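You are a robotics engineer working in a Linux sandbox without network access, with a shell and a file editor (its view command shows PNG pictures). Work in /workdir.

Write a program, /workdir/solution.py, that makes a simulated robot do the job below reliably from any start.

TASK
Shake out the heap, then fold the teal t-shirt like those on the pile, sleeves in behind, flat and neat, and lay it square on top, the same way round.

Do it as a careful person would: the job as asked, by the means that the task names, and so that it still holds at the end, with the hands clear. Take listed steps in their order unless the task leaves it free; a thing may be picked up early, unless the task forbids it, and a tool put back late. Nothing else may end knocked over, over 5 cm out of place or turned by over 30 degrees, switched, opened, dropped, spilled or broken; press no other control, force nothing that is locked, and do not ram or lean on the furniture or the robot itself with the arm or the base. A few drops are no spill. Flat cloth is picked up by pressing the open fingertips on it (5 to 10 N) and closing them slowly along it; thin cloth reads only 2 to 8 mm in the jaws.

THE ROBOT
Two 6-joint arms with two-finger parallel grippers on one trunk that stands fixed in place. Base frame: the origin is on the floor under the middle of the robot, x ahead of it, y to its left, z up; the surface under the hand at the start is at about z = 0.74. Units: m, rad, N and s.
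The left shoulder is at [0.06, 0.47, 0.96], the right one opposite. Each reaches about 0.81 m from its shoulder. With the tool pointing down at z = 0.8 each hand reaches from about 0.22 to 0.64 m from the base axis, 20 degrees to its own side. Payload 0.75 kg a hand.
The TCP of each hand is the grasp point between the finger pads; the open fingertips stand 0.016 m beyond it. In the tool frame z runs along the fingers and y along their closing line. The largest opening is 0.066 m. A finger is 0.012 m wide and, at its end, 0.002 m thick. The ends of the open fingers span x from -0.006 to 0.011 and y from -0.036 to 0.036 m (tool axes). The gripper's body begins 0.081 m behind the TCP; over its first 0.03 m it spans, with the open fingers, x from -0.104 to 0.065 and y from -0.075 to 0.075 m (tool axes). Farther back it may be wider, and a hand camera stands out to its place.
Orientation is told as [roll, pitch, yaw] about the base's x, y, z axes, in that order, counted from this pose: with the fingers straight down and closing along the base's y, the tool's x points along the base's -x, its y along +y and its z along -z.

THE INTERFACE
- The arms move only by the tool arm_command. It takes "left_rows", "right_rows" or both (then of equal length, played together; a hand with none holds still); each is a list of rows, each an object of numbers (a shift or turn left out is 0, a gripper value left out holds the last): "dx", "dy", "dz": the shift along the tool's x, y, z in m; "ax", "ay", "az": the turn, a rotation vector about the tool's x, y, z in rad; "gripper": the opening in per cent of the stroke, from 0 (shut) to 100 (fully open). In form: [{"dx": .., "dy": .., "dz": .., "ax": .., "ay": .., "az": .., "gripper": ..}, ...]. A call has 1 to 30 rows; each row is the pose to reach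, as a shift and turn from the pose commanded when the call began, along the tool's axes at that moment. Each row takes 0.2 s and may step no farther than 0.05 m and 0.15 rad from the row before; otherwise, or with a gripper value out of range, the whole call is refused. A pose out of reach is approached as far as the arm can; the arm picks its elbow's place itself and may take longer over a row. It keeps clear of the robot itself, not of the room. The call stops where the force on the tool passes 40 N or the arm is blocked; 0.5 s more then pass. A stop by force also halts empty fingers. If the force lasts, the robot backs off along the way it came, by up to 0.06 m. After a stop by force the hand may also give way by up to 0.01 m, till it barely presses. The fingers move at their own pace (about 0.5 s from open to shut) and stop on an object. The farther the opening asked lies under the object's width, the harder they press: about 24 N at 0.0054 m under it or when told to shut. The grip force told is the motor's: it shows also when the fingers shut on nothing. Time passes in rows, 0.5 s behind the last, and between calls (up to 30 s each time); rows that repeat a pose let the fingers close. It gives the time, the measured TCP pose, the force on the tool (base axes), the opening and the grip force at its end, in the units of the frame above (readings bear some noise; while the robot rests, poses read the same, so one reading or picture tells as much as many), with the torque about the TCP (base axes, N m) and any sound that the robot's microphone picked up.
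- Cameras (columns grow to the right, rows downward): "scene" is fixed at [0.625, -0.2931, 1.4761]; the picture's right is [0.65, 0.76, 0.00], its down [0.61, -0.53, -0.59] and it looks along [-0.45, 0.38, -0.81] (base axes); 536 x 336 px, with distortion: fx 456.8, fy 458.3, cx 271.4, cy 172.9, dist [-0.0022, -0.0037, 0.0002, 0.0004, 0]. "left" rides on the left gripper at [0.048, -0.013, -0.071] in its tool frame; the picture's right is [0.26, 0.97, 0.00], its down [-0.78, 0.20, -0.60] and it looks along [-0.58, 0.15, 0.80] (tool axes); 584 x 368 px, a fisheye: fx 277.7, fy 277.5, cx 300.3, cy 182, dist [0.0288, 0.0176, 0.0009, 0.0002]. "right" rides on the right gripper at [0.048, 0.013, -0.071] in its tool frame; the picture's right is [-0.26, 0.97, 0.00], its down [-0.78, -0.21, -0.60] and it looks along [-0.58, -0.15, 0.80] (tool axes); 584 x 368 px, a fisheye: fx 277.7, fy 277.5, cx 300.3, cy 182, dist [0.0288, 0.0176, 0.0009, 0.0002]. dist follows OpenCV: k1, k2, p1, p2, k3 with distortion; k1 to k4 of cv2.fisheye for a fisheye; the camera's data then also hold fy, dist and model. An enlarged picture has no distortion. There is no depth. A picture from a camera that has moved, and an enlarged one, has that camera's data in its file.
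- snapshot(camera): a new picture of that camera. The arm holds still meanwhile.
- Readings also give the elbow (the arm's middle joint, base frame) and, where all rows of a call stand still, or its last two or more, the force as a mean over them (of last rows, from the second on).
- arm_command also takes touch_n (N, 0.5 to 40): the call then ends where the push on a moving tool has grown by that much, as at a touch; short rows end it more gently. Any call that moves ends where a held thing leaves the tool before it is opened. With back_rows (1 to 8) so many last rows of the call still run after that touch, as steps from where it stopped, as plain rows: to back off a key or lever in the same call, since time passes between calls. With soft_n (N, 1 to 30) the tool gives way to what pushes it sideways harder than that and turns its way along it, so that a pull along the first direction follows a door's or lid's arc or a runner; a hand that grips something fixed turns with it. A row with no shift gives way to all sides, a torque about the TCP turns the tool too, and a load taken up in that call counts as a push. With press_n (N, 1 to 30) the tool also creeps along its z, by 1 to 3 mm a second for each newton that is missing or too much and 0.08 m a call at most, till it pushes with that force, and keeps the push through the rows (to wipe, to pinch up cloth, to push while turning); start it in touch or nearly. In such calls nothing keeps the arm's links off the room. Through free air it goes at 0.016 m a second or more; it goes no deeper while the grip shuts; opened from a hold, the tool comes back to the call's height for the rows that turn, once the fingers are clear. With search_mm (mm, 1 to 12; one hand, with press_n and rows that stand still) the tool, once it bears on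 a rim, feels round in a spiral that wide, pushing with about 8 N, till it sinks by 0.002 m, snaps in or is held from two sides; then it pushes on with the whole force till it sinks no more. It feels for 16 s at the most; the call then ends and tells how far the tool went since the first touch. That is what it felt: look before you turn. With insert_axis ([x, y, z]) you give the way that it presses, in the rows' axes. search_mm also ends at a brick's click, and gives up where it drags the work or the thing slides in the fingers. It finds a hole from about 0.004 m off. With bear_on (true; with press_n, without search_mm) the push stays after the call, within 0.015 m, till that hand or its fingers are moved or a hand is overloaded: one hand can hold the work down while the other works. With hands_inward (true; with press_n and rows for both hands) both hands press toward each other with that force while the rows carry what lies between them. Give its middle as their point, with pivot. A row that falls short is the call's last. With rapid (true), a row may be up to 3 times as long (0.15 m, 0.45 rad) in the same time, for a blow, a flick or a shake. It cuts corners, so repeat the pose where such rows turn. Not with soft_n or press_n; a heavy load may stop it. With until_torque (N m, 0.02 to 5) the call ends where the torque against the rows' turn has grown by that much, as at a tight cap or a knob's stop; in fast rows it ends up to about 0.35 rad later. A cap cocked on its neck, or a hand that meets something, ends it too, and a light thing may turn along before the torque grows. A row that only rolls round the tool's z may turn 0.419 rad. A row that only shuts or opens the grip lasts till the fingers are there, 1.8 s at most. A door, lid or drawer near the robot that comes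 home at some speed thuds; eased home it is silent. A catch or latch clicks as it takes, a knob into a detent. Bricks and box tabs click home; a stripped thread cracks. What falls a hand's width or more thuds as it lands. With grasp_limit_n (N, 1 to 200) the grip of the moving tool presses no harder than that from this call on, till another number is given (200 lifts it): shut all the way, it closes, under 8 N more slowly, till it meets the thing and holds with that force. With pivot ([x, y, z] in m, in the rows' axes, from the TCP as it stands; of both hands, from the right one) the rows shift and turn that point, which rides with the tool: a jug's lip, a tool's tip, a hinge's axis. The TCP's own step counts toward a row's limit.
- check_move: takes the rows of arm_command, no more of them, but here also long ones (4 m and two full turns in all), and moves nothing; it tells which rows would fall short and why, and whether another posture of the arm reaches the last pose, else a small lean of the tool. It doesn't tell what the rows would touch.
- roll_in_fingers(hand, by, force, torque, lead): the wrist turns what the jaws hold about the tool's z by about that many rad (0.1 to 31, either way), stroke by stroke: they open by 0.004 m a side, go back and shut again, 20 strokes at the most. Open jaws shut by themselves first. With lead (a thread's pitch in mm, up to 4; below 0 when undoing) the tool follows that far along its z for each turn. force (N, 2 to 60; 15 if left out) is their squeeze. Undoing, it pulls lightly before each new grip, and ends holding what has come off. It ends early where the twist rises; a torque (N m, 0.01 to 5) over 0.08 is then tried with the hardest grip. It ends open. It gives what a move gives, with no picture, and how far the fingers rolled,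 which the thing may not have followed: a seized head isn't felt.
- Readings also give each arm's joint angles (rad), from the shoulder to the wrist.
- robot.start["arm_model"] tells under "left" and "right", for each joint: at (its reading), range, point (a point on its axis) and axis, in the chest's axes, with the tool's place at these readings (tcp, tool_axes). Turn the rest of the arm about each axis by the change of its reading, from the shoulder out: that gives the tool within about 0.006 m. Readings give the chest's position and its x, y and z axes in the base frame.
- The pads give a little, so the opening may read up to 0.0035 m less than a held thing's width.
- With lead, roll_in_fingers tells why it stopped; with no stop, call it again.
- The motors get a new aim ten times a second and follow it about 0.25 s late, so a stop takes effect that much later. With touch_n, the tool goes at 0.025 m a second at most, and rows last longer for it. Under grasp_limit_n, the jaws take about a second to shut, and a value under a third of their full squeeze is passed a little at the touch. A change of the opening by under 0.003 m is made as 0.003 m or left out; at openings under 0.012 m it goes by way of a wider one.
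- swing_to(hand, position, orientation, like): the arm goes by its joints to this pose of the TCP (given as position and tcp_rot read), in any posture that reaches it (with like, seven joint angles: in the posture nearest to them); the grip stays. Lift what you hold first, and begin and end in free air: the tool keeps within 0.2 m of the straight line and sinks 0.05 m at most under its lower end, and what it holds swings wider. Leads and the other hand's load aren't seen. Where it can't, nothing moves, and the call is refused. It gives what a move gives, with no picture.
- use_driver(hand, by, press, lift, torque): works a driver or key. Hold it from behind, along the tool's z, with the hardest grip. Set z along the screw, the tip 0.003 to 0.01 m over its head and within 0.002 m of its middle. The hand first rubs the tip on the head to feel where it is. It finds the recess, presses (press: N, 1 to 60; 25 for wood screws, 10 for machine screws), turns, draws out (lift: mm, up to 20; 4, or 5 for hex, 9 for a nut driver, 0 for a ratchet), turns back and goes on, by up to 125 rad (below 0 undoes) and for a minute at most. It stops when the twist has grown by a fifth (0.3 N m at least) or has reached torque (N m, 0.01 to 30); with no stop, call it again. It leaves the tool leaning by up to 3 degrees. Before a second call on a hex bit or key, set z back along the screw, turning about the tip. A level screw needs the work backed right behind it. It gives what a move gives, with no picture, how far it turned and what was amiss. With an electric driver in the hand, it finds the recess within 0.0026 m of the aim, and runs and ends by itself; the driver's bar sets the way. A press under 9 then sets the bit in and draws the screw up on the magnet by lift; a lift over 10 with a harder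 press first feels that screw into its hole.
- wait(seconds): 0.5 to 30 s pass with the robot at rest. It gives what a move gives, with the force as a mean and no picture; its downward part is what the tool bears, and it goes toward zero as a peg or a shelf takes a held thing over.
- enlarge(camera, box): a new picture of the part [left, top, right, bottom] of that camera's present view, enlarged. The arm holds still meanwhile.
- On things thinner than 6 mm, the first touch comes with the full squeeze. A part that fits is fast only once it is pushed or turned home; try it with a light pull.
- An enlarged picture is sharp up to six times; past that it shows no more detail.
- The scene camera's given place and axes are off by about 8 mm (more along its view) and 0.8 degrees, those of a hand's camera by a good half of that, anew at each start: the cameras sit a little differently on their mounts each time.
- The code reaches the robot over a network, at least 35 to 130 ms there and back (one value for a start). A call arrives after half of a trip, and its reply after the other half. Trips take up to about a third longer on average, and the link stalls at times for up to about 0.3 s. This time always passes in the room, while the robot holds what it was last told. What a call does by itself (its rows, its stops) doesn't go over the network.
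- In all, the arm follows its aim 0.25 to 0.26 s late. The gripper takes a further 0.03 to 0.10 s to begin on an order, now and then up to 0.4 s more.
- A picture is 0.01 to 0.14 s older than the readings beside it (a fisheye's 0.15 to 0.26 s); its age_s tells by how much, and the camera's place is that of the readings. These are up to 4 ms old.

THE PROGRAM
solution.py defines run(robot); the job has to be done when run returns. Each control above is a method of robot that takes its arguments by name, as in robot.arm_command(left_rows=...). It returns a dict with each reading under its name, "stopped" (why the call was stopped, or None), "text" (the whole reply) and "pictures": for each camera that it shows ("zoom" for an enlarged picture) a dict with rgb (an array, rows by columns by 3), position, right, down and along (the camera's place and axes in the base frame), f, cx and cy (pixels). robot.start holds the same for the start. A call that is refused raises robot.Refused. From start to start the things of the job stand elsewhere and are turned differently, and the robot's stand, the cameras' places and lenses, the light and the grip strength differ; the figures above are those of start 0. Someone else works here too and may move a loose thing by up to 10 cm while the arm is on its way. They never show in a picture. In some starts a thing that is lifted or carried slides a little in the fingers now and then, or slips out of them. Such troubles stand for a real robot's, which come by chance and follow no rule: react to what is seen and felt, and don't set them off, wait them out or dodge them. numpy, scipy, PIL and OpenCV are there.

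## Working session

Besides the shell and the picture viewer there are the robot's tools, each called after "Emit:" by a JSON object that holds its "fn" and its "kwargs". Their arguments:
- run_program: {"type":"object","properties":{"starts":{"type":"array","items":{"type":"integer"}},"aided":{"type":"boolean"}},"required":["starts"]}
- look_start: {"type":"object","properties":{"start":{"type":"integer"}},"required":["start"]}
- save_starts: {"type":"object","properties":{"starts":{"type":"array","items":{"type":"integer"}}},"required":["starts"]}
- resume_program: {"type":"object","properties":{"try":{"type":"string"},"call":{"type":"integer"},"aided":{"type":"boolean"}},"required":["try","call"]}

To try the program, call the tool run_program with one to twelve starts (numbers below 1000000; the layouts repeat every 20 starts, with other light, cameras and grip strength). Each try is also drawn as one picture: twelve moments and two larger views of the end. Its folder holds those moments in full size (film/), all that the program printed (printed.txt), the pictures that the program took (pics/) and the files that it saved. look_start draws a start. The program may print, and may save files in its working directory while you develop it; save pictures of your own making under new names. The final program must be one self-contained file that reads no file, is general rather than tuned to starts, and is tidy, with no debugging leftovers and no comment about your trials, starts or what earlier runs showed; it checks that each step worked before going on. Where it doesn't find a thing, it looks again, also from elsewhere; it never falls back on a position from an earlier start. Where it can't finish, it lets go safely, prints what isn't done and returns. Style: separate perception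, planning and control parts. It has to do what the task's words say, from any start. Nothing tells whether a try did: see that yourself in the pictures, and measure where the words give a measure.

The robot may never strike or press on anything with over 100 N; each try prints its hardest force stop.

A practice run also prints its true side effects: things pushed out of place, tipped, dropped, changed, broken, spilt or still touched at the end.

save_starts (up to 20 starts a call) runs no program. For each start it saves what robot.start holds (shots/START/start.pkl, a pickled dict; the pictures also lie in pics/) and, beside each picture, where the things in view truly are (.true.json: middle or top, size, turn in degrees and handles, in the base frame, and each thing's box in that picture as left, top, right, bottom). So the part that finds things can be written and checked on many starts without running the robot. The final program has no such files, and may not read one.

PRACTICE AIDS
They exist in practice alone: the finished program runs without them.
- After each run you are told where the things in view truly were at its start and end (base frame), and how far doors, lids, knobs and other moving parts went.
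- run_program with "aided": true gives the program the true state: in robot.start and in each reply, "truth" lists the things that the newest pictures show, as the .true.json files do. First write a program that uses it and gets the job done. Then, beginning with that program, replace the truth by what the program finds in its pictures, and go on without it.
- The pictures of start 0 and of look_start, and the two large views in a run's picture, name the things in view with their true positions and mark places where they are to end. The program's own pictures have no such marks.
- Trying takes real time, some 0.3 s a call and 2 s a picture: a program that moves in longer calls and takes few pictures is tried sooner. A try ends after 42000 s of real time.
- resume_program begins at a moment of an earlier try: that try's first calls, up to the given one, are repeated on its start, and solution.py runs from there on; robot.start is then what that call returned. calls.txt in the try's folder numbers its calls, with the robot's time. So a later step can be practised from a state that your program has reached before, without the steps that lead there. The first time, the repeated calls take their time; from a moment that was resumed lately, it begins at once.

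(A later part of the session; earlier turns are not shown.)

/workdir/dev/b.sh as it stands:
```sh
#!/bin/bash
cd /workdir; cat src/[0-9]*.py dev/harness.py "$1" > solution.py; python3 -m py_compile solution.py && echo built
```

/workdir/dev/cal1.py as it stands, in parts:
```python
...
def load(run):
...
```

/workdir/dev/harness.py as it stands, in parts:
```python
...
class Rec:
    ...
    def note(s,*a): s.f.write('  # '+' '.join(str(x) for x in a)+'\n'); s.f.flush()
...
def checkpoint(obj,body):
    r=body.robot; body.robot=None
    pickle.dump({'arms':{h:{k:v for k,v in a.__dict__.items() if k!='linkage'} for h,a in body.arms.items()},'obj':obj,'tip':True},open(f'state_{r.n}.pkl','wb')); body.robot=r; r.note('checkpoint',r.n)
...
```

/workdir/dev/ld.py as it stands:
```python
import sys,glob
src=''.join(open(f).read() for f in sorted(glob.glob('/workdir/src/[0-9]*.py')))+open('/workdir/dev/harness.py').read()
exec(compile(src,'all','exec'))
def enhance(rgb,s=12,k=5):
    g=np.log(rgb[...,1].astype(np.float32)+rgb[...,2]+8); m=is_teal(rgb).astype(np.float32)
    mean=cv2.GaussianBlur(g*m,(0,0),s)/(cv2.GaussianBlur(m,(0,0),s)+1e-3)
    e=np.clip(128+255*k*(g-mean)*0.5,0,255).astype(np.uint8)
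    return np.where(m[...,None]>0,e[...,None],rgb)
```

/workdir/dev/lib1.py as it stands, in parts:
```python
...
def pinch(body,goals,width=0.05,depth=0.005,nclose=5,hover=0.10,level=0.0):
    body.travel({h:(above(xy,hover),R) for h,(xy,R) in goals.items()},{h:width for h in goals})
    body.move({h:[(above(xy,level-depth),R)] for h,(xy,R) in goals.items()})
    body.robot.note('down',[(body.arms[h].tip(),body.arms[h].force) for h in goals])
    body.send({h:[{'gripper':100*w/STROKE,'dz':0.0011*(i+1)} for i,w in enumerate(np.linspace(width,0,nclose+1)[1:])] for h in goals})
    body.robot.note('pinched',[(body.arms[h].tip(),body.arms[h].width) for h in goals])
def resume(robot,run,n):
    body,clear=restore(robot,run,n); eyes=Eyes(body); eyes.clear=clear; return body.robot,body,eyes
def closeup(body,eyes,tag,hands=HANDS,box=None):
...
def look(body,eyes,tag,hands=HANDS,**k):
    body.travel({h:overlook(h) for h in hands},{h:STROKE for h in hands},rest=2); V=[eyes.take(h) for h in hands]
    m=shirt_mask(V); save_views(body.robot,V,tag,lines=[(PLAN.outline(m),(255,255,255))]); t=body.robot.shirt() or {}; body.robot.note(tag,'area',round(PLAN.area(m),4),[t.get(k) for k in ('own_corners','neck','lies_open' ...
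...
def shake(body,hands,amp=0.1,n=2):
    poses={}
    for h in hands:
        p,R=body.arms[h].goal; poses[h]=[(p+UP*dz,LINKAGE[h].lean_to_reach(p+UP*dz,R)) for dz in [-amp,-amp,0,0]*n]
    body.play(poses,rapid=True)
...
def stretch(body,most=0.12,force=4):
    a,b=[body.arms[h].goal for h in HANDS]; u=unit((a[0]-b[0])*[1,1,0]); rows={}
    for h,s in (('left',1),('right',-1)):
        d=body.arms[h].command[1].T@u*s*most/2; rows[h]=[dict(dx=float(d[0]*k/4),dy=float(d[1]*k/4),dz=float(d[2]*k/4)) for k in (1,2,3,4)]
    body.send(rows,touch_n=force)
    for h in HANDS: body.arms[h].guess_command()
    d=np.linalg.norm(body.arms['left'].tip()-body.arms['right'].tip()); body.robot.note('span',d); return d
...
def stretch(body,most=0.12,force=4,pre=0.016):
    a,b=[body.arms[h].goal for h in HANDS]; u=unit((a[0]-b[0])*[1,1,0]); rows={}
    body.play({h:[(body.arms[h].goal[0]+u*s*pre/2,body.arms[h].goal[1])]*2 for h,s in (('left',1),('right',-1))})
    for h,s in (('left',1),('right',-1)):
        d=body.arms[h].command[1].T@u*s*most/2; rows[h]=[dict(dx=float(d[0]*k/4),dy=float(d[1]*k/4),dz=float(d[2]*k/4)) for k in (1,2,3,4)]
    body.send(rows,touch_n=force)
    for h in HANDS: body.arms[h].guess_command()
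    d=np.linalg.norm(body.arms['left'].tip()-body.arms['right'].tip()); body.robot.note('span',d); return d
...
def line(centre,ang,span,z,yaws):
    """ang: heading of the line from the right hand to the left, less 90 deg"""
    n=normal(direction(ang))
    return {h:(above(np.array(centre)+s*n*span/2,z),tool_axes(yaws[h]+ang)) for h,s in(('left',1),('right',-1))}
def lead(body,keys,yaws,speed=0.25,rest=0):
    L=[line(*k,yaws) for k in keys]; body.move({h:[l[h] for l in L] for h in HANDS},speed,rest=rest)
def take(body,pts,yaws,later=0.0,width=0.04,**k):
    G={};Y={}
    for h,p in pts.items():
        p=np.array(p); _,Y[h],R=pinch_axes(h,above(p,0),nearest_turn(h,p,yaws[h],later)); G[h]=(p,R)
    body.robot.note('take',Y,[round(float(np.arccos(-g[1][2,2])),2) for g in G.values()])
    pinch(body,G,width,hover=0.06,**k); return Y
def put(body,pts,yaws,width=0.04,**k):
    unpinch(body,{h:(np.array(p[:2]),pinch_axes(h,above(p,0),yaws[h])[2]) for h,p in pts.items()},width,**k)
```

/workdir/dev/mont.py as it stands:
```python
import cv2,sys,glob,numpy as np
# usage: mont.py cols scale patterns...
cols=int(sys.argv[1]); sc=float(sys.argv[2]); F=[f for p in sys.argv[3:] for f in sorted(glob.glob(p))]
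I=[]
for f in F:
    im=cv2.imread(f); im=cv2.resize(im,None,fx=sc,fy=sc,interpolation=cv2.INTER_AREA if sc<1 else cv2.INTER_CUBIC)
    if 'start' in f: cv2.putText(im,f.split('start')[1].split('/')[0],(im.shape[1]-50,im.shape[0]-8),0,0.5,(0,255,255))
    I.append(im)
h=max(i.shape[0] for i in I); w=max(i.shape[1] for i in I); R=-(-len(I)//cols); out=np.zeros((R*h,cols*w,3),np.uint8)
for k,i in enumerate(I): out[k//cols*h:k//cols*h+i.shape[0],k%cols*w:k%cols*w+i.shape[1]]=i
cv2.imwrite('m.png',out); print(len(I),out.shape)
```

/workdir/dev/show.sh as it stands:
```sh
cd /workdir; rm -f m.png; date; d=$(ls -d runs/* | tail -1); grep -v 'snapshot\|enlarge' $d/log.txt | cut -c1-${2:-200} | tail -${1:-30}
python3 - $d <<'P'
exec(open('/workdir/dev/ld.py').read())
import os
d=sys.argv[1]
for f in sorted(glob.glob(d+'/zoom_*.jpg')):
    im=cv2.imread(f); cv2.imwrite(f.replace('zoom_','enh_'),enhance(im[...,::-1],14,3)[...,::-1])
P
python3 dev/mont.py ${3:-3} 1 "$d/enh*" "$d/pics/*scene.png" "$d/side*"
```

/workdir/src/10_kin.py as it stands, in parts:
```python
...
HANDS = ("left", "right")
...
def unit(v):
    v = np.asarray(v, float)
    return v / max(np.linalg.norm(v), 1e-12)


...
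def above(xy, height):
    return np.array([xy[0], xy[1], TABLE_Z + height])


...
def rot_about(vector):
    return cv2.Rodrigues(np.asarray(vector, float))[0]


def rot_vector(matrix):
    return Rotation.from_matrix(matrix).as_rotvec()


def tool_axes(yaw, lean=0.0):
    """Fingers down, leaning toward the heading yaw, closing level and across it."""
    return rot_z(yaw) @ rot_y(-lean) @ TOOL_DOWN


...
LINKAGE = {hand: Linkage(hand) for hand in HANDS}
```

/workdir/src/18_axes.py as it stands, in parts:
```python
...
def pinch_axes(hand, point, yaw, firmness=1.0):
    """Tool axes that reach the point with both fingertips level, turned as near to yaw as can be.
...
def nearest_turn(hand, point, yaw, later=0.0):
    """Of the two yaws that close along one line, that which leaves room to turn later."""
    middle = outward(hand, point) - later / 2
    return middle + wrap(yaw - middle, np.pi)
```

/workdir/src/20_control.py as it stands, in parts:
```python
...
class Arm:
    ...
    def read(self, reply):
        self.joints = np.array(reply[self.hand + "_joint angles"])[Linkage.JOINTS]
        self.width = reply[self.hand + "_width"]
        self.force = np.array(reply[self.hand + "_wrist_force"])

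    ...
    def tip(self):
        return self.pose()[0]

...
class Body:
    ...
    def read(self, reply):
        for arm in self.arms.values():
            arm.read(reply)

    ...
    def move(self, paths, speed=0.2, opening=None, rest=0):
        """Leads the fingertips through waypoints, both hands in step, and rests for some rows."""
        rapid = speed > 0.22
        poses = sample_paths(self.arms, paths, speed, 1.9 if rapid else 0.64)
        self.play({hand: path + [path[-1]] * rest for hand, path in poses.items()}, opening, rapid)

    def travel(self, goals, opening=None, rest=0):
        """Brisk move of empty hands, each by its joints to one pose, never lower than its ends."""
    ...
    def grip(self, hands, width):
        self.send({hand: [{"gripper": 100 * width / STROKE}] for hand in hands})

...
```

View /workdir/m.png

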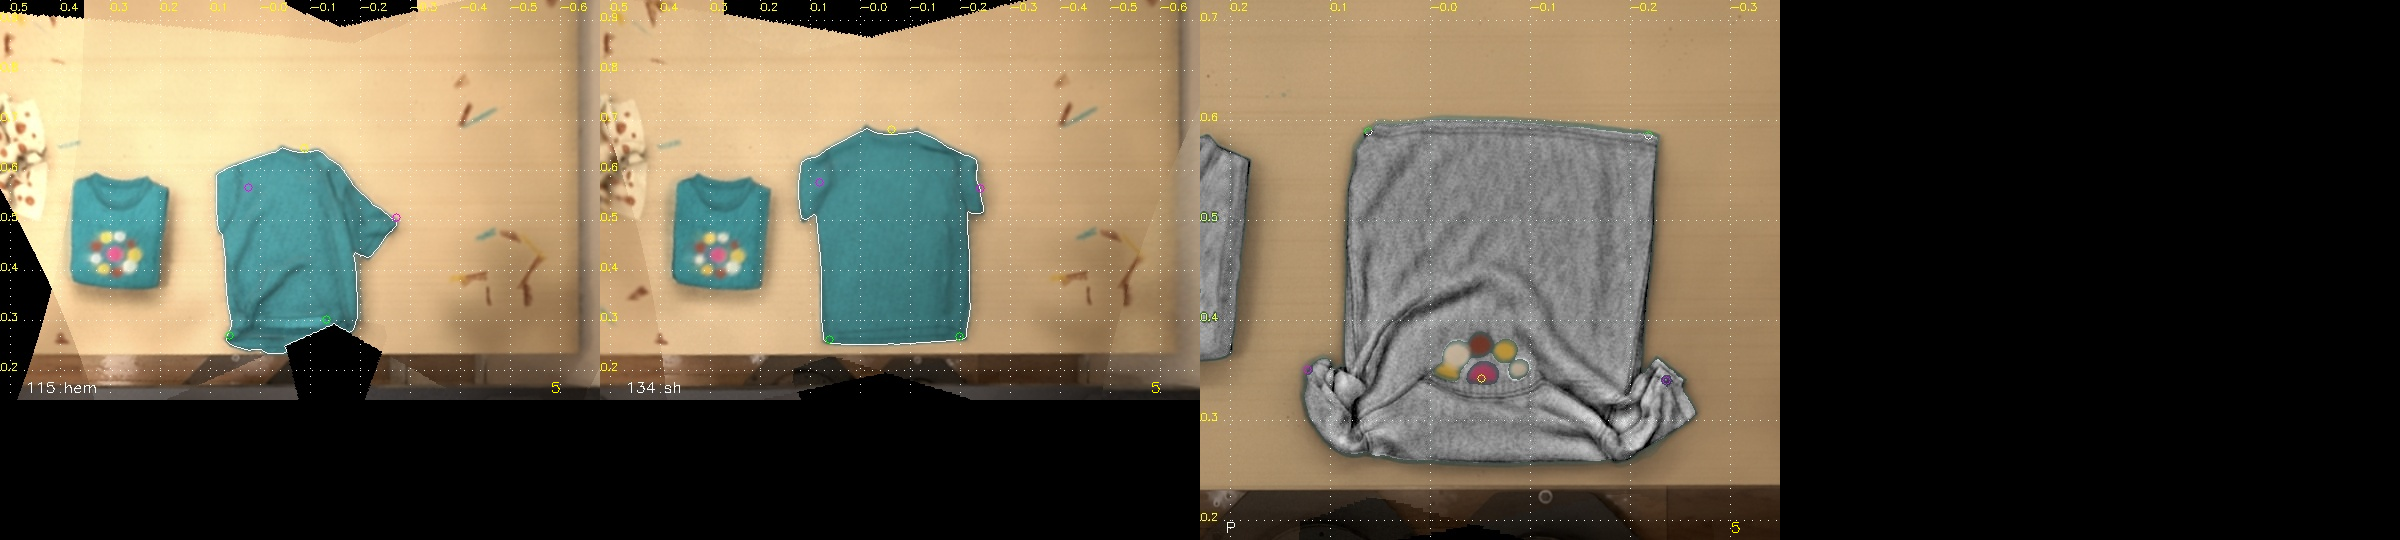

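```bash
cd /workdir && cat dev/lib1.py > dev/e.py && cat >> dev/e.py <<'E'
def run(robot):
    r,body,eyes=resume(robot,'023_start5',153); B=(0.18,0.72,-0.35,0.23)
    a0=-1.69
    Y=take(body,{'left':(0.505,0.025),'right':(0.275,0.055)},{'left':-1.0,'right':a0},1.69); d=0.235
    Y={h:y-a0 for h,y in Y.items()}
    lead(body,[((0.39,0.03),a0,d,0.06),((0.39,-0.05),a0+0.3,d,0.34),((0.45,-0.06),-0.3,d,0.43),((0.5,-0.06),0,d,0.44)],Y,0.35,rest=1)
    d=stretch(body,0.08)-0.005; shake(body,HANDS,n=1); c=-0.06
    lead(body,[((0.67,c),0,d,0.42),((0.68,c),0,d,0.38),((0.6,c),0,d,0.30),((0.31,c),0,d,0.025)],Y,0.3); r.snapshot(camera='scene')
    L=line((0.30,c),0,d,0,Y)
    put(body,{h:L[h][0] for h in HANDS},Y)
    V,m=look(body,eyes,'P'); closeup(body,eyes,'P',box=B); checkpoint(eyes.clear,body)
E
dev/b.sh dev/e.py
```

```text
built
```

Emit:
{"fn": "resume_program", "kwargs": {"try": "023_start5", "call": 153, "aided": true}}

```text
start 5: the program ran to its end; ended at 266 s after 19 calls; force stops 0; side effects: none; picture: runs/024_start5/film.png
truly, at the start (base frame, m): teal t-shirt middle [0.475, -0.086, 0.771], its own corners (two of the hem, then the upper outer ends) [[0.466, -0.126, 0.741], [0.447, -0.076, 0.742], [0.463, 0.034, 0.741], [0.531, -0.123, 0.741]], the middle of its top edge [0.475, -0.062, 0.783], 20% lying open; folded teal t-shirt middle [0.475, 0.277, 0.771], turned -94.0 degrees; folded teal t-shirt middle [0.485, 0.276, 0.75], turned -97.0 degrees
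truly, at the end (base frame, m): teal t-shirt middle [0.444, -0.052, 0.746], its own corners (two of the hem, then the upper outer ends) [[0.656, 0.081, 0.746], [0.673, -0.163, 0.758], [0.396, -0.189, 0.741], [0.37, 0.071, 0.741]], the middle of its top edge [0.25, -0.072, 0.742], 85% lying open
```

```bash
cd /workdir && dev/show.sh 30
```

```text
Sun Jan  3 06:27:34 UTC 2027
  # take {'left': np.float64(-1.000000000000001), 'right': np.float64(1.451592653589792)} [0.2, 0.0]
154 arm_command t=244.6 real=2 rapid=True | l n=8 [0.5072, 0.0241, 0.814] F=[-4.2, 4.6, 0.6] w=0.04 | r n=8 [0.2835, 0.0529, 0.8132] F=[1.0, 1.6, 0.8] w=0.04 
155 arm_command t=245.6 real=3  | l n=2 [0.5108, 0.0197, 0.7604] F=[0.9, -0.2, 8.1] w=0.04 | r n=2 [0.2843, 0.055, 0.7578] F=[-0.5, -2.2, 9.9] w=0.04 
  # down [(array([0.512, 0.02 , 0.745]), array([ 0.9, -0.2,  8.1])), (array([0.283, 0.053, 0.741]), array([-0.5, -2.2,  9.9]))]
156 arm_command t=247.2 real=18  | l n=5 [0.5098, 0.0156, 0.7603] F=[-6.8, 6.0, 11.9] w=0.0042 | r n=5 [0.2858, 0.0579, 0.7576] F=[-2.2, -5.9, 13.7] w=0.0059 
  # pinched [(array([0.512, 0.016, 0.744]), 0.0042), (array([0.286, 0.057, 0.742]), 0.0059)]
157 arm_command t=250.0 real=44 rapid=True | l n=11 [0.4898, 0.0525, 1.1868] F=[4.7, -6.5, 3.8] w=0.0039 | r n=11 [0.4944, -0.1833, 1.1911] F=[0.2, 2.0, 0.7] w=0.0031 
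158 arm_command t=251.0 real=13  | l n=2 [0.4882, 0.0567, 1.183] F=[4.3, -7.8, 2.4] w=0.0039 | r n=2 [0.4909, -0.1841, 1.1861] F=[3.3, 6.8, 2.8] w=0.0031 
159 arm_command t=252.5 real=21 touch_n=4 STOP=stopped in row 3 (right hand): the force on the tool changed by as much as was asked; the commanded pose now lies on the row's line, as far along as the 
  # span 0.22674495134647749
160 arm_command t=254.1 real=19 rapid=True | l n=4 [0.4786, 0.0545, 1.1772] F=[-4.0, 1.4, -4.0] w=0.0036 | r n=4 [0.4843, -0.1801, 1.1798] F=[-4.3, 0.0, -4.2] w=0.0031 
161 arm_command t=257.6 real=39 rapid=True | l n=13 [0.3114, 0.0456, 0.7827] F=[1.4, -3.1, -1.7] w=0.0036 | r n=13 [0.3155, -0.1703, 0.7845] F=[1.2, 2.2, 1.1] w=0.0031 
163 arm_command t=258.6 real=11  | l n=2 [0.307, 0.045, 0.7616] F=[0.1, -1.0, 6.5] w=0.0036 | r n=2 [0.3076, -0.1703, 0.7582] F=[-1.0, 0.7, 6.9] w=0.0031 
  # set down [(array([0.306, 0.048, 0.745]), array([ 0.1, -1. ,  6.5])), (array([ 0.307, -0.171,  0.742]), array([-1. ,  0.7,  6.9]))]
164 arm_command t=260.0 real=15  | l n=4 [0.3067, 0.0455, 0.759] F=[1.8, -1.1, 9.9] w=0.0398 | r n=4 [0.3078, -0.1686, 0.7577] F=[1.3, 2.1, 10.7] w=0.0392 
165 arm_command t=261.2 real=8  | l n=3 [0.3057, 0.0487, 0.8373] F=[0.1, 0.2, -1.3] w=0.04 | r n=3 [0.3069, -0.1728, 0.8375] F=[-0.7, -0.5, -1.6] w=0.0403 
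166 arm_command t=264.8 real=2 rapid=True | l n=15 [0.2946, 0.2002, 1.4316] F=[-0.1, -0.6, -1.0] w=0.0661 | r n=15 [0.2675, -0.205, 1.4157] F=[-0.8, 0.0, -3.6] w=0.0661 
  # P area 0.1246 [[[0.656, 0.081, 0.746], [0.673, -0.163, 0.758], [0.396, -0.189, 0.741], [0.37, 0.071, 0.741]], [0.25, -0.072, 0.742], 0.85, 0.768]
  # checkpoint 172
2 (540, 1740, 3)
```

View /workdir/m.png

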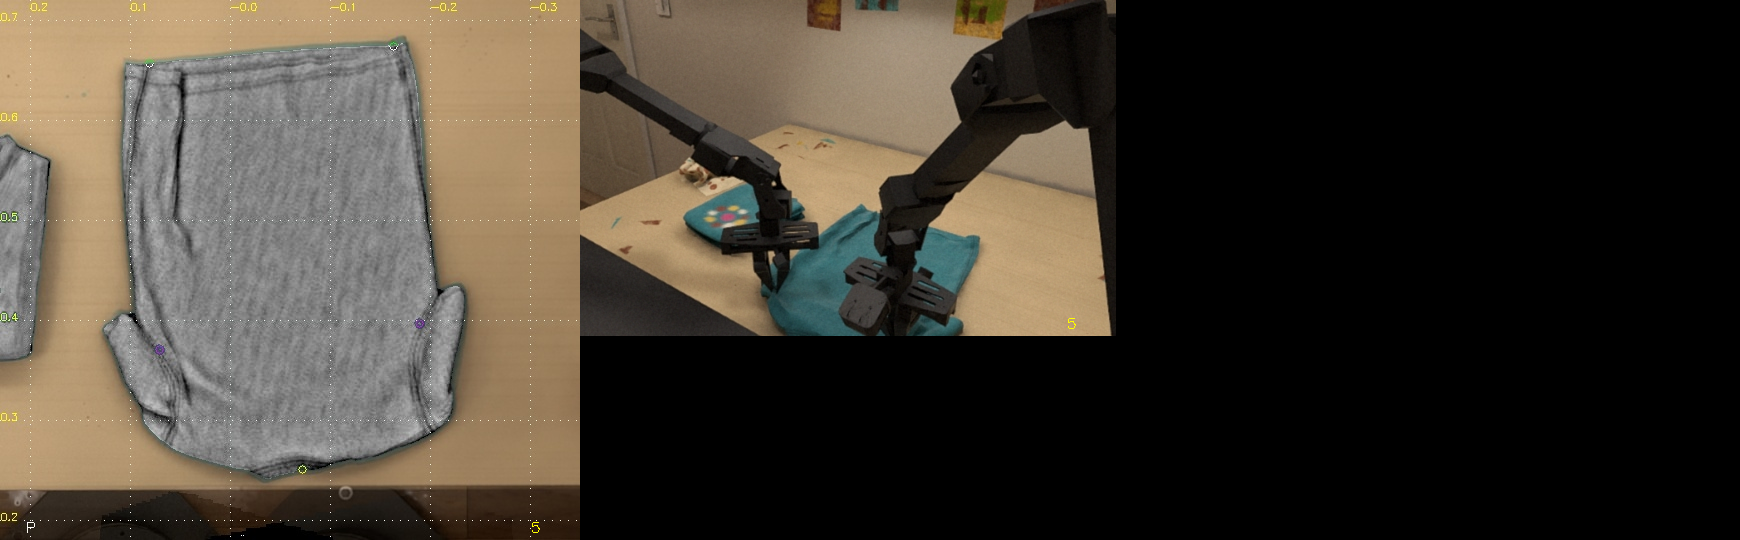

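```bash
cd /workdir && cat dev/lib1.py > dev/e.py && cat >> dev/e.py <<'E'
def run(robot):
    r,body,eyes=resume(robot,'024_start5',172); B=(0.18,0.72,-0.35,0.23)
    Y=take(body,{'left':(0.635,0.085),'right':(0.655,-0.155)},{'left':-0.6,'right':0.3}); d=0.24; c=-0.05
    lead(body,[((0.62,-0.035),0,d,0.06),((0.5,c),0,d,0.30),((0.42,c),0,d,0.5)],Y,0.35,rest=1)
    d=stretch(body,0.10)-0.005; shake(body,HANDS,amp=0.06,n=1); r.snapshot(camera='scene')
    lead(body,[((0.27,c),0,d,0.45),((0.27,c),0,d,0.40),((0.33,c),0,d,0.33),((0.63,c),0,d,0.03)],Y,0.3); r.snapshot(camera='scene')
    L=line((0.645,c),0,d,0,Y)
    put(body,{h:L[h][0] for h in HANDS},Y)
    V,m=look(body,eyes,'P'); closeup(body,eyes,'P',box=B); checkpoint(eyes.clear,body)
E
dev/b.sh dev/e.py
```

```text
built
```

Emit:
{"fn": "resume_program", "kwargs": {"try": "024_start5", "call": 172, "aided": true}}

```text
start 5: the program ran to its end; ended at 288 s after 20 calls; force stops 0; side effects: none; picture: runs/025_start5/film.png
truly, at the start (base frame, m): teal t-shirt middle [0.475, -0.086, 0.771], its own corners (two of the hem, then the upper outer ends) [[0.466, -0.126, 0.741], [0.447, -0.076, 0.742], [0.463, 0.034, 0.741], [0.531, -0.123, 0.741]], the middle of its top edge [0.475, -0.062, 0.783], 20% lying open; folded teal t-shirt middle [0.475, 0.277, 0.771], turned -94.0 degrees; folded teal t-shirt middle [0.485, 0.276, 0.75], turned -97.0 degrees
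truly, at the end (base frame, m): teal t-shirt middle [0.438, -0.058, 0.745], its own corners (two of the hem, then the upper outer ends) [[0.661, 0.066, 0.748], [0.658, -0.179, 0.763], [0.342, -0.197, 0.741], [0.369, 0.086, 0.741]], the middle of its top edge [0.234, -0.061, 0.742], 89% lying open
```

```bash
cd /workdir && dev/show.sh 22
```

```text
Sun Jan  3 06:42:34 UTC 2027
  # take {'left': np.float64(-0.6000000000000009), 'right': np.float64(0.2999999999999991)} [0.55, 0.45]
173 arm_command t=267.9 real=2 rapid=True | l n=8 [0.6328, 0.0907, 0.8204] F=[0.3, 0.2, 1.1] w=0.04 | r n=8 [0.6527, -0.1651, 0.8157] F=[-1.7, -0.7, 0.6] w=0.04 
174 arm_command t=269.0 real=4  | l n=2 [0.6351, 0.088, 0.7626] F=[-2.8, 1.8, 3.7] w=0.04 | r n=2 [0.6571, -0.1615, 0.7612] F=[-4.8, -2.1, 5.1] w=0.04 
  # down [(array([0.641, 0.087, 0.748]), array([-2.8,  1.8,  3.7])), (array([ 0.664, -0.164,  0.744]), array([-4.8, -2.1,  5.1]))]
175 arm_command t=270.6 real=15  | l n=5 [0.637, 0.083, 0.7618] F=[-5.8, 3.1, 5.4] w=0.0022 | r n=5 [0.6604, -0.1571, 0.7612] F=[-6.3, -2.4, 7.1] w=0.0031 
  # pinched [(array([0.643, 0.082, 0.746]), 0.0022), (array([ 0.667, -0.16 ,  0.744]), 0.0031)]
176 arm_command t=273.2 real=25 rapid=True | l n=10 [0.4177, 0.0773, 1.2528] F=[1.9, -1.6, 1.7] w=0.0022 | r n=10 [0.4219, -0.1776, 1.2528] F=[4.1, 2.3, 4.2] w=0.0031 
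177 arm_command t=274.2 real=9  | l n=2 [0.4191, 0.0837, 1.2495] F=[3.1, -4.2, 3.1] w=0.0022 | r n=2 [0.4203, -0.1845, 1.2506] F=[0.8, 2.0, 0.7] w=0.0031 
178 arm_command t=275.3 real=12 touch_n=4 STOP=stopped in row 1 (right hand): the force on the tool changed by as much as was asked; the commanded pose now lies on the row's line, as far along as the 
  # span 0.25827458786104623
179 arm_command t=276.8 real=14 rapid=True | l n=4 [0.4195, 0.0822, 1.2439] F=[-3.4, 2.7, -4.7] w=0.0022 | r n=4 [0.424, -0.1812, 1.2455] F=[-3.6, -1.6, -4.9] w=0.0031 
181 arm_command t=280.4 real=33 rapid=True | l n=13 [0.6233, 0.0749, 0.7888] F=[0.6, -0.5, 0.6] w=0.0022 | r n=13 [0.629, -0.1746, 0.7922] F=[-0.4, 0.3, 0.7] w=0.0031 
183 arm_command t=281.5 real=9  | l n=2 [0.6361, 0.0702, 0.7619] F=[2.7, -3.5, 3.1] w=0.0022 | r n=2 [0.6411, -0.1731, 0.7611] F=[3.9, 2.9, 1.1] w=0.0031 
  # set down [(array([0.644, 0.069, 0.747]), array([ 2.7, -3.5,  3.1])), (array([ 0.646, -0.174,  0.744]), array([3.9, 2.9, 1.1]))]
184 arm_command t=282.9 real=11  | l n=4 [0.6392, 0.0746, 0.7627] F=[1.8, -1.0, 0.8] w=0.0398 | r n=4 [0.6416, -0.1738, 0.7609] F=[2.2, -0.1, 0.9] w=0.0395 
185 arm_command t=284.0 real=7  | l n=3 [0.6349, 0.0774, 0.8267] F=[0.0, -0.1, -1.5] w=0.0398 | r n=3 [0.64, -0.1748, 0.8354] F=[-0.1, -0.2, -1.5] w=0.0395 
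186 arm_command t=286.8 real=3 rapid=True | l n=10 [0.2932, 0.1985, 1.4298] F=[-0.2, -0.5, -1.4] w=0.0658 | r n=10 [0.2591, -0.2054, 1.4176] F=[-0.4, -0.4, -3.3] w=0.0655 
  # P area 0.1318 [[[0.661, 0.066, 0.748], [0.658, -0.179, 0.763], [0.342, -0.197, 0.741], [0.369, 0.086, 0.741]], [0.234, -0.061, 0.742], 0.89, 0.767]
  # checkpoint 192
3 (540, 1740, 3)
```

View /workdir/m.png

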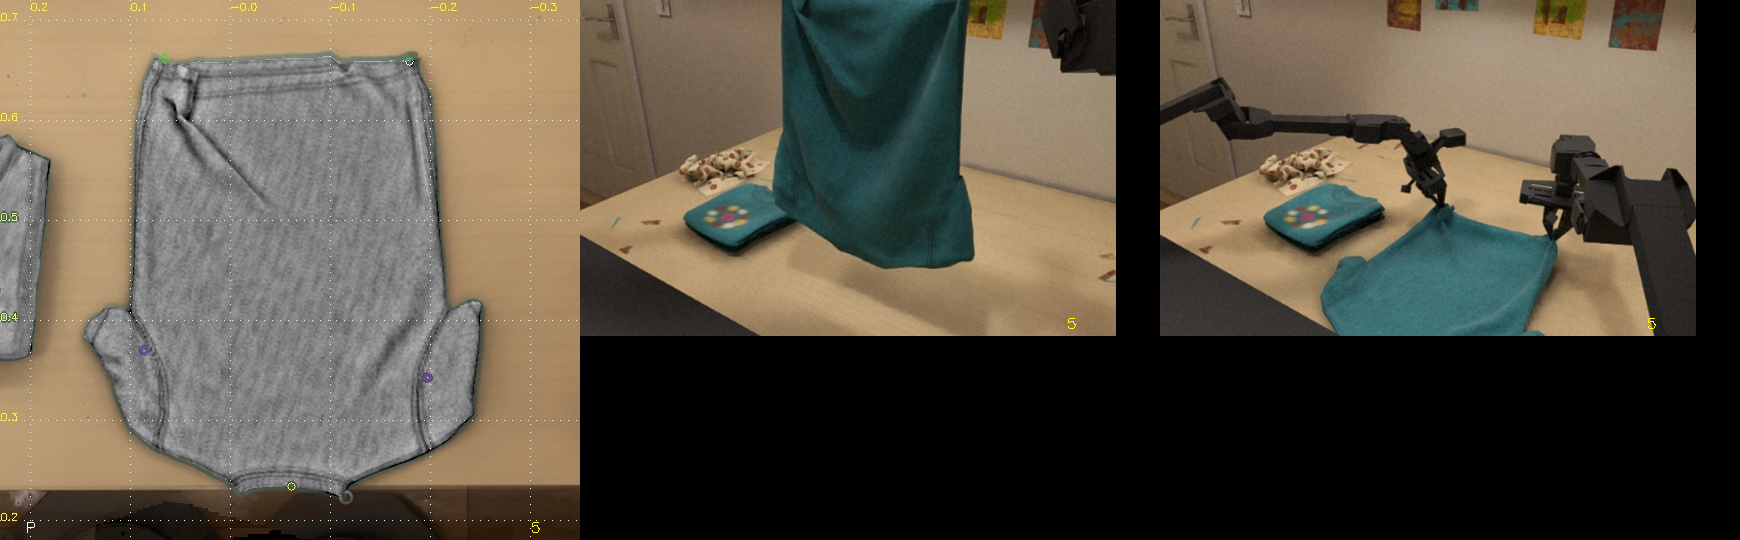

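```bash
cd /workdir && cat >> dev/lib1.py <<'E'
def over(body,moves,yaw=0.0,width=0.04,apex=None,end=0.014,speed=0.15,release=0.03,past=0.0,depth=0.005):
    G={};E={};P={}
    for h,(a,b) in moves.items():
        a,b=np.array(a),np.array(b); _,y,R=pinch_axes(h,above(a,0),nearest_turn(h,a,yaw)); G[h]=(a,R); R1=pinch_axes(h,above(b,end),y)[2]; tv=rot_vector(R.T@R1)
        H=apex or max(0.055,0.575*np.linalg.norm(b-a)); body.robot.note('over',h,y,R[:,2],R1[:,2])
        P[h]=[(above(a+(b-a)*s+unit(b-a)*past*p,end*s+H*z),R@rot_about(tv*s)) for s,z,p in ((0.03,0.35,0),(0.2,0.8,0),(0.5,1.0,0),(0.8,0.65,0.5),(1,0.15,1),(1,0,0))]
    pinch(body,G,width,hover=0.06,depth=depth)
    body.move(P,speed,rest=1); body.robot.note('held',[(body.arms[h].tip(),body.arms[h].width) for h in moves])
    body.grip(moves,release); body.move({h:[(above(b,0.08),None)] for h,(a,b) in moves.items()})
def aside(body,h):
    body.travel({h:(np.array([0.4,-0.3*LINKAGE[h].sense,0.95]),tool_axes(0))})
E
cat dev/lib1.py > dev/e.py && cat >> dev/e.py <<'E'
def run(robot):
    r,body,eyes=resume(robot,'025_start5',192); B=(0.18,0.72,-0.35,0.23)
    over(body,{'right':((0.35,-0.237),(0.35,-0.075)),'left':((0.63,0.078),(0.63,-0.025))},end=0.016)
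    V,m=look(body,eyes,'s1'); closeup(body,eyes,'s1',box=B)
    over(body,{'left':((0.35,0.118),(0.35,-0.048)),'right':((0.63,-0.187),(0.63,-0.09))},end=0.02)
    V,m=look(body,eyes,'s2'); closeup(body,eyes,'s2',box=B); r.snapshot(camera='scene'); checkpoint(eyes.clear,body)
E
dev/b.sh dev/e.py
```

```text
built
```

Emit:
{"fn": "resume_program", "kwargs": {"try": "025_start5", "call": 192, "aided": true}}

```text
start 5: the program crashed; ended at 288 s after 0 calls; force stops 0; side effects: none; picture: runs/026_start5/film.png
truly, at the start (base frame, m): teal t-shirt middle [0.475, -0.086, 0.771], its own corners (two of the hem, then the upper outer ends) [[0.466, -0.126, 0.741], [0.447, -0.076, 0.742], [0.463, 0.034, 0.741], [0.531, -0.123, 0.741]], the middle of its top edge [0.475, -0.062, 0.783], 20% lying open; folded teal t-shirt middle [0.475, 0.277, 0.771], turned -94.0 degrees; folded teal t-shirt middle [0.485, 0.276, 0.75], turned -97.0 degrees
truly, at the end (base frame, m): teal t-shirt middle [0.438, -0.058, 0.745], its own corners (two of the hem, then the upper outer ends) [[0.661, 0.066, 0.748], [0.658, -0.179, 0.763], [0.342, -0.197, 0.741], [0.369, 0.086, 0.741]], the middle of its top edge [0.234, -0.061, 0.742], 89% lying open
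Traceback (most recent call last):
  File "solution.py", line 776, in run
    over(body,{'right':((0.35,-0.237),(0.35,-0.075)),'left':((0.63,0.078),(0.63,-0.025))},end=0.016)
    ~~~~^^^^^^^^^^^^^^^^^^^^^^^^^^^^^^^^^^^^^^^^^^^^^^^^^^^^^^^^^^^^^^^^^^^^^^^^^^^^^^^^^^^^^^^^^^^^
  File "solution.py", line 766, in over
    a,b=np.array(a),np.array(b); _,y,R=pinch_axes(h,above(a,0),nearest_turn(h,a,yaw)); G[h]=(a,R); R1=pinch_axes(h,above(b,end),y)[2]; tv=rot_vector(R.T@R1)
                                                                                                      ~~~~~~~~~~~~~~~~~~~~~~~~~~~~^^^
TypeError: 'NoneType' object is not subscriptable
```

```bash
cd /workdir && python3 - <<'P'
exec(open('dev/ld.py').read())
for p in [(0.63,-0.025),(0.61,-0.01),(0.6,-0.01),(0.6,0.0),(0.62,0.0)]:
    for z in (0.016,0.03,0.045):
        o=pinch_axes('left',above(p,z),0.0); print(p,z,None if o is None else (round(o[1],2),round(np.arccos(-o[2][2,2]),2)))
P
sed -i "s/'left':((0.63,0.078),(0.63,-0.025))/'left':((0.60,0.082),(0.595,-0.01))/" dev/e.py; dev/b.sh dev/e.py
```

```text
(0.63, -0.025) 0.016 None
(0.63, -0.025) 0.03 None
(0.63, -0.025) 0.045 None
(0.61, -0.01) 0.016 None
(0.61, -0.01) 0.03 (np.float64(-0.6), np.float64(0.75))
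(0.61, -0.01) 0.045 (np.float64(-0.45), np.float64(0.75))
(0.6, -0.01) 0.016 (np.float64(-0.6), np.float64(0.75))
(0.6, -0.01) 0.03 (np.float64(-0.45), np.float64(0.75))
(0.6, -0.01) 0.045 (np.float64(-0.45), np.float64(0.7))
(0.6, 0.0) 0.016 (np.float64(-0.45), np.float64(0.75))
(0.6, 0.0) 0.03 (np.float64(-0.3), np.float64(0.75))
(0.6, 0.0) 0.045 (np.float64(-0.3), np.float64(0.7))
(0.62, 0.0) 0.016 None
(0.62, 0.0) 0.03 (np.float64(-0.6), np.float64(0.75))
(0.62, 0.0) 0.045 (np.float64(-0.6), np.float64(0.75))
built
```

Emit:
{"fn": "resume_program", "kwargs": {"try": "025_start5", "call": 192, "aided": true}}

```text
start 5: the program ran to its end; ended at 318 s after 27 calls; force stops 0; side effects: none; picture: runs/027_start5/film.png
truly, at the start (base frame, m): teal t-shirt middle [0.475, -0.086, 0.771], its own corners (two of the hem, then the upper outer ends) [[0.466, -0.126, 0.741], [0.447, -0.076, 0.742], [0.463, 0.034, 0.741], [0.531, -0.123, 0.741]], the middle of its top edge [0.475, -0.062, 0.783], 20% lying open; folded teal t-shirt middle [0.475, 0.277, 0.771], turned -94.0 degrees; folded teal t-shirt middle [0.485, 0.276, 0.75], turned -97.0 degrees
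truly, at the end (base frame, m): teal t-shirt middle [0.445, -0.057, 0.749], its own corners (two of the hem, then the upper outer ends) [[0.651, -0.031, 0.748], [0.64, -0.077, 0.768], [0.341, -0.107, 0.75], [0.388, -0.016, 0.752]], the middle of its top edge [0.243, -0.058, 0.742], 51% lying open
```

```bash
cd /workdir && dev/show.sh 32
```

```text
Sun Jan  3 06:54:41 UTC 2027
  # over right -8.881784197001252e-16 [ 0.  0. -1.] [ 0.  0. -1.]
  # over left -9.992007221626409e-16 [ 0.479 -0.    -0.878] [ 0.614 -0.296 -0.732]
193 arm_command t=289.7 real=2 rapid=True | l n=8 [0.5863, 0.0755, 0.815] F=[-3.0, 2.9, 0.5] w=0.0398 | r n=8 [0.3501, -0.2338, 0.8174] F=[0.9, -0.3, 1.3] w=0.0395 
194 arm_command t=290.7 real=3  | l n=2 [0.5928, 0.0701, 0.7618] F=[-4.3, 2.8, 5.7] w=0.0398 | r n=2 [0.3508, -0.2317, 0.7583] F=[-3.2, -1.8, 17.1] w=0.0392 
  # down [(array([ 0.35 , -0.233,  0.742]), array([-3.2, -1.8, 17.1])), (array([0.599, 0.074, 0.746]), array([-4.3,  2.8,  5.7]))]
195 arm_command t=292.3 real=16  | l n=5 [0.5956, 0.0653, 0.7617] F=[-5.7, 3.8, 7.6] w=0.0053 | r n=5 [0.3525, -0.2251, 0.7584] F=[-5.7, -0.6, 24.0] w=0.0062 
  # pinched [(array([ 0.352, -0.226,  0.742]), 0.0062), (array([0.603, 0.069, 0.745]), 0.0053)]
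196 arm_command t=294.9 real=21  | l n=10 [0.5874, -0.0126, 0.7688] F=[-3.8, 4.7, 1.2] w=0.0028 | r n=10 [0.3543, -0.073, 0.7692] F=[-1.4, -3.9, 0.8] w=0.0034 
  # held [(array([ 0.354, -0.074,  0.753]), 0.0034), (array([ 0.598, -0.012,  0.754]), 0.0028)]
197 arm_command t=295.9 real=9  | l n=1 [0.5873, -0.0135, 0.7687] F=[-4.0, 4.4, 1.9] w=0.03 | r n=1 [0.3536, -0.0719, 0.7688] F=[-2.3, -3.2, 1.6] w=0.0305 
198 arm_command t=296.9 real=7  | l n=2 [0.5858, -0.0123, 0.8267] F=[3.4, -4.2, -1.1] w=0.03 | r n=2 [0.3533, -0.0735, 0.8307] F=[-0.4, -0.5, -1.4] w=0.0305 
199 arm_command t=299.5 real=7 rapid=True | l n=10 [0.2967, 0.1981, 1.4233] F=[-1.0, -0.5, -2.0] w=0.0658 | r n=10 [0.2586, -0.2035, 1.411] F=[-0.8, 0.7, -3.4] w=0.0661 
  # s1 area 0.0934 [[[0.65, -0.027, 0.746], [0.637, -0.192, 0.762], [0.341, -0.107, 0.75], [0.39, 0.077, 0.741]], [0.243, -0.058, 0.742], 0.65, 0.779]
  # over left -6.661338147750939e-16 [ 0.  0. -1.] [ 0.  0. -1.]
  # over right -9.43689570931383e-16 [ 0.247 -0.    -0.969] [ 0.565 -0.    -0.825]
206 arm_command t=302.6 real=1 rapid=True | l n=8 [0.3529, 0.1063, 0.814] F=[0.5, 0.2, 1.0] w=0.0398 | r n=8 [0.624, -0.1886, 0.8116] F=[-5.8, -3.6, -0.9] w=0.04 
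207 arm_command t=303.5 real=4  | l n=2 [0.3546, 0.1049, 0.759] F=[-3.0, 2.9, 17.7] w=0.0392 | r n=2 [0.6311, -0.1848, 0.7603] F=[-6.2, -3.3, 9.1] w=0.0398 
  # down [(array([0.353, 0.108, 0.743]), array([-3. ,  2.9, 17.7])), (array([ 0.634, -0.187,  0.742]), array([-6.2, -3.3,  9.1]))]
208 arm_command t=305.1 real=15  | l n=5 [0.3554, 0.0979, 0.7593] F=[-3.8, 2.1, 20.7] w=0.0084 | r n=5 [0.6333, -0.1795, 0.7603] F=[-4.2, -1.7, 10.8] w=0.0034 
  # pinched [(array([0.354, 0.1  , 0.743]), 0.0084), (array([ 0.636, -0.182,  0.743]), 0.0034)]
209 arm_command t=307.9 real=21  | l n=11 [0.3543, -0.0557, 0.7697] F=[-3.3, 5.6, 1.2] w=0.0025 | r n=11 [0.6252, -0.0832, 0.7734] F=[-2.9, -2.1, 1.0] w=0.0034 
  # held [(array([ 0.354, -0.053,  0.753]), 0.0025), (array([ 0.635, -0.089,  0.756]), 0.0034)]
210 arm_command t=314.0 real=43  | l n=1 [0.354, -0.055, 0.7651] F=[3.0, -5.1, -0.5] w=0.0302 | r n=1 [0.6248, -0.0827, 0.7718] F=[1.3, 0.1, 0.1] w=0.0302 
211 arm_command t=315.0 real=7  | l n=2 [0.3553, -0.0567, 0.8287] F=[2.7, -5.0, 0.0] w=0.0305 | r n=2 [0.624, -0.0837, 0.8309] F=[1.4, 2.5, -1.4] w=0.0302 
212 arm_command t=317.6 real=4 rapid=True | l n=10 [0.2995, 0.1976, 1.4158] F=[1.1, -0.8, 0.5] w=0.0661 | r n=10 [0.26, -0.2055, 1.4044] F=[-0.5, -0.4, -2.6] w=0.0661 
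  # s2 area 0.0728 [[[0.651, -0.031, 0.748], [0.64, -0.077, 0.768], [0.341, -0.107, 0.75], [0.388, -0.016, 0.752]], [0.243, -0.058, 0.742], 0.51, 0.779]
  # checkpoint 219
3 (540, 1740, 3)
```

View /workdir/m.png

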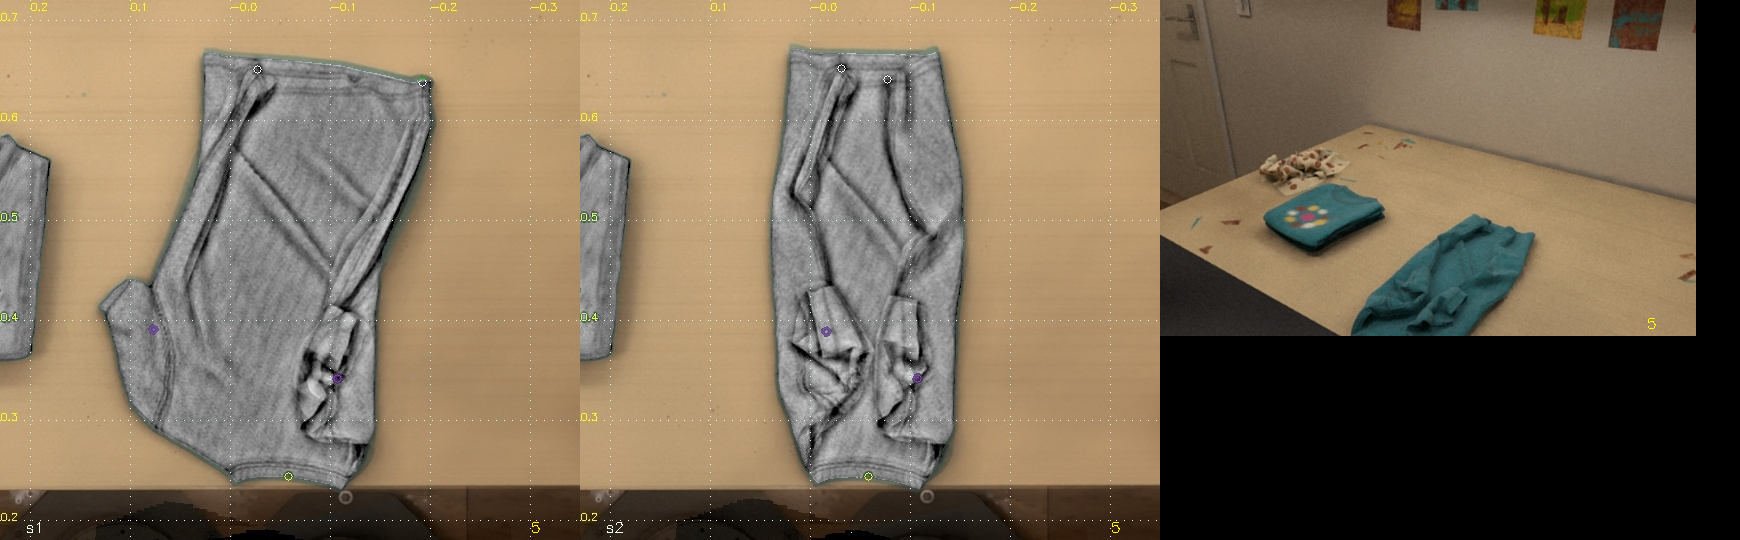

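```bash
cd /workdir && python3 - <<'P'
import pickle,glob,numpy as np
for f in sorted(glob.glob('runs/*/log.pkl')):
    L=[]
    with open(f,'rb') as fh:
        while True:
            try: L.append(pickle.load(fh))
            except Exception: break
    for h in ('left','right'):
        seq=[];prev=None
        for n,name,k,o in L:
            if name!='arm_command' or h+'_width' not in o: continue
            w=o[h+'_width']
            if w<0.018 and h+'_rows' in k:
                if not seq: seq.append(f"[{n} open {prev:.3f} at {np.round(o[h+'_position'][:2],2)} Fz {o[h+'_wrist_force'][2]}]" if prev else '[?]')
                seq.append(f"{w*1000:.1f}/{o[h+'_grasp_force']:.0f}")
            elif w>=0.018 and seq:
                print(f[5:16],h[0],' '.join(seq[:7])); seq=[]
            prev=w
        if seq: print(f[5:16],h[0],' '.join(seq[:7]))
P
```

```text
Traceback (most recent call last):
  File "<stdin>", line 10, in <module>
ValueError: not enough values to unpack (expected 4, got 2)
```

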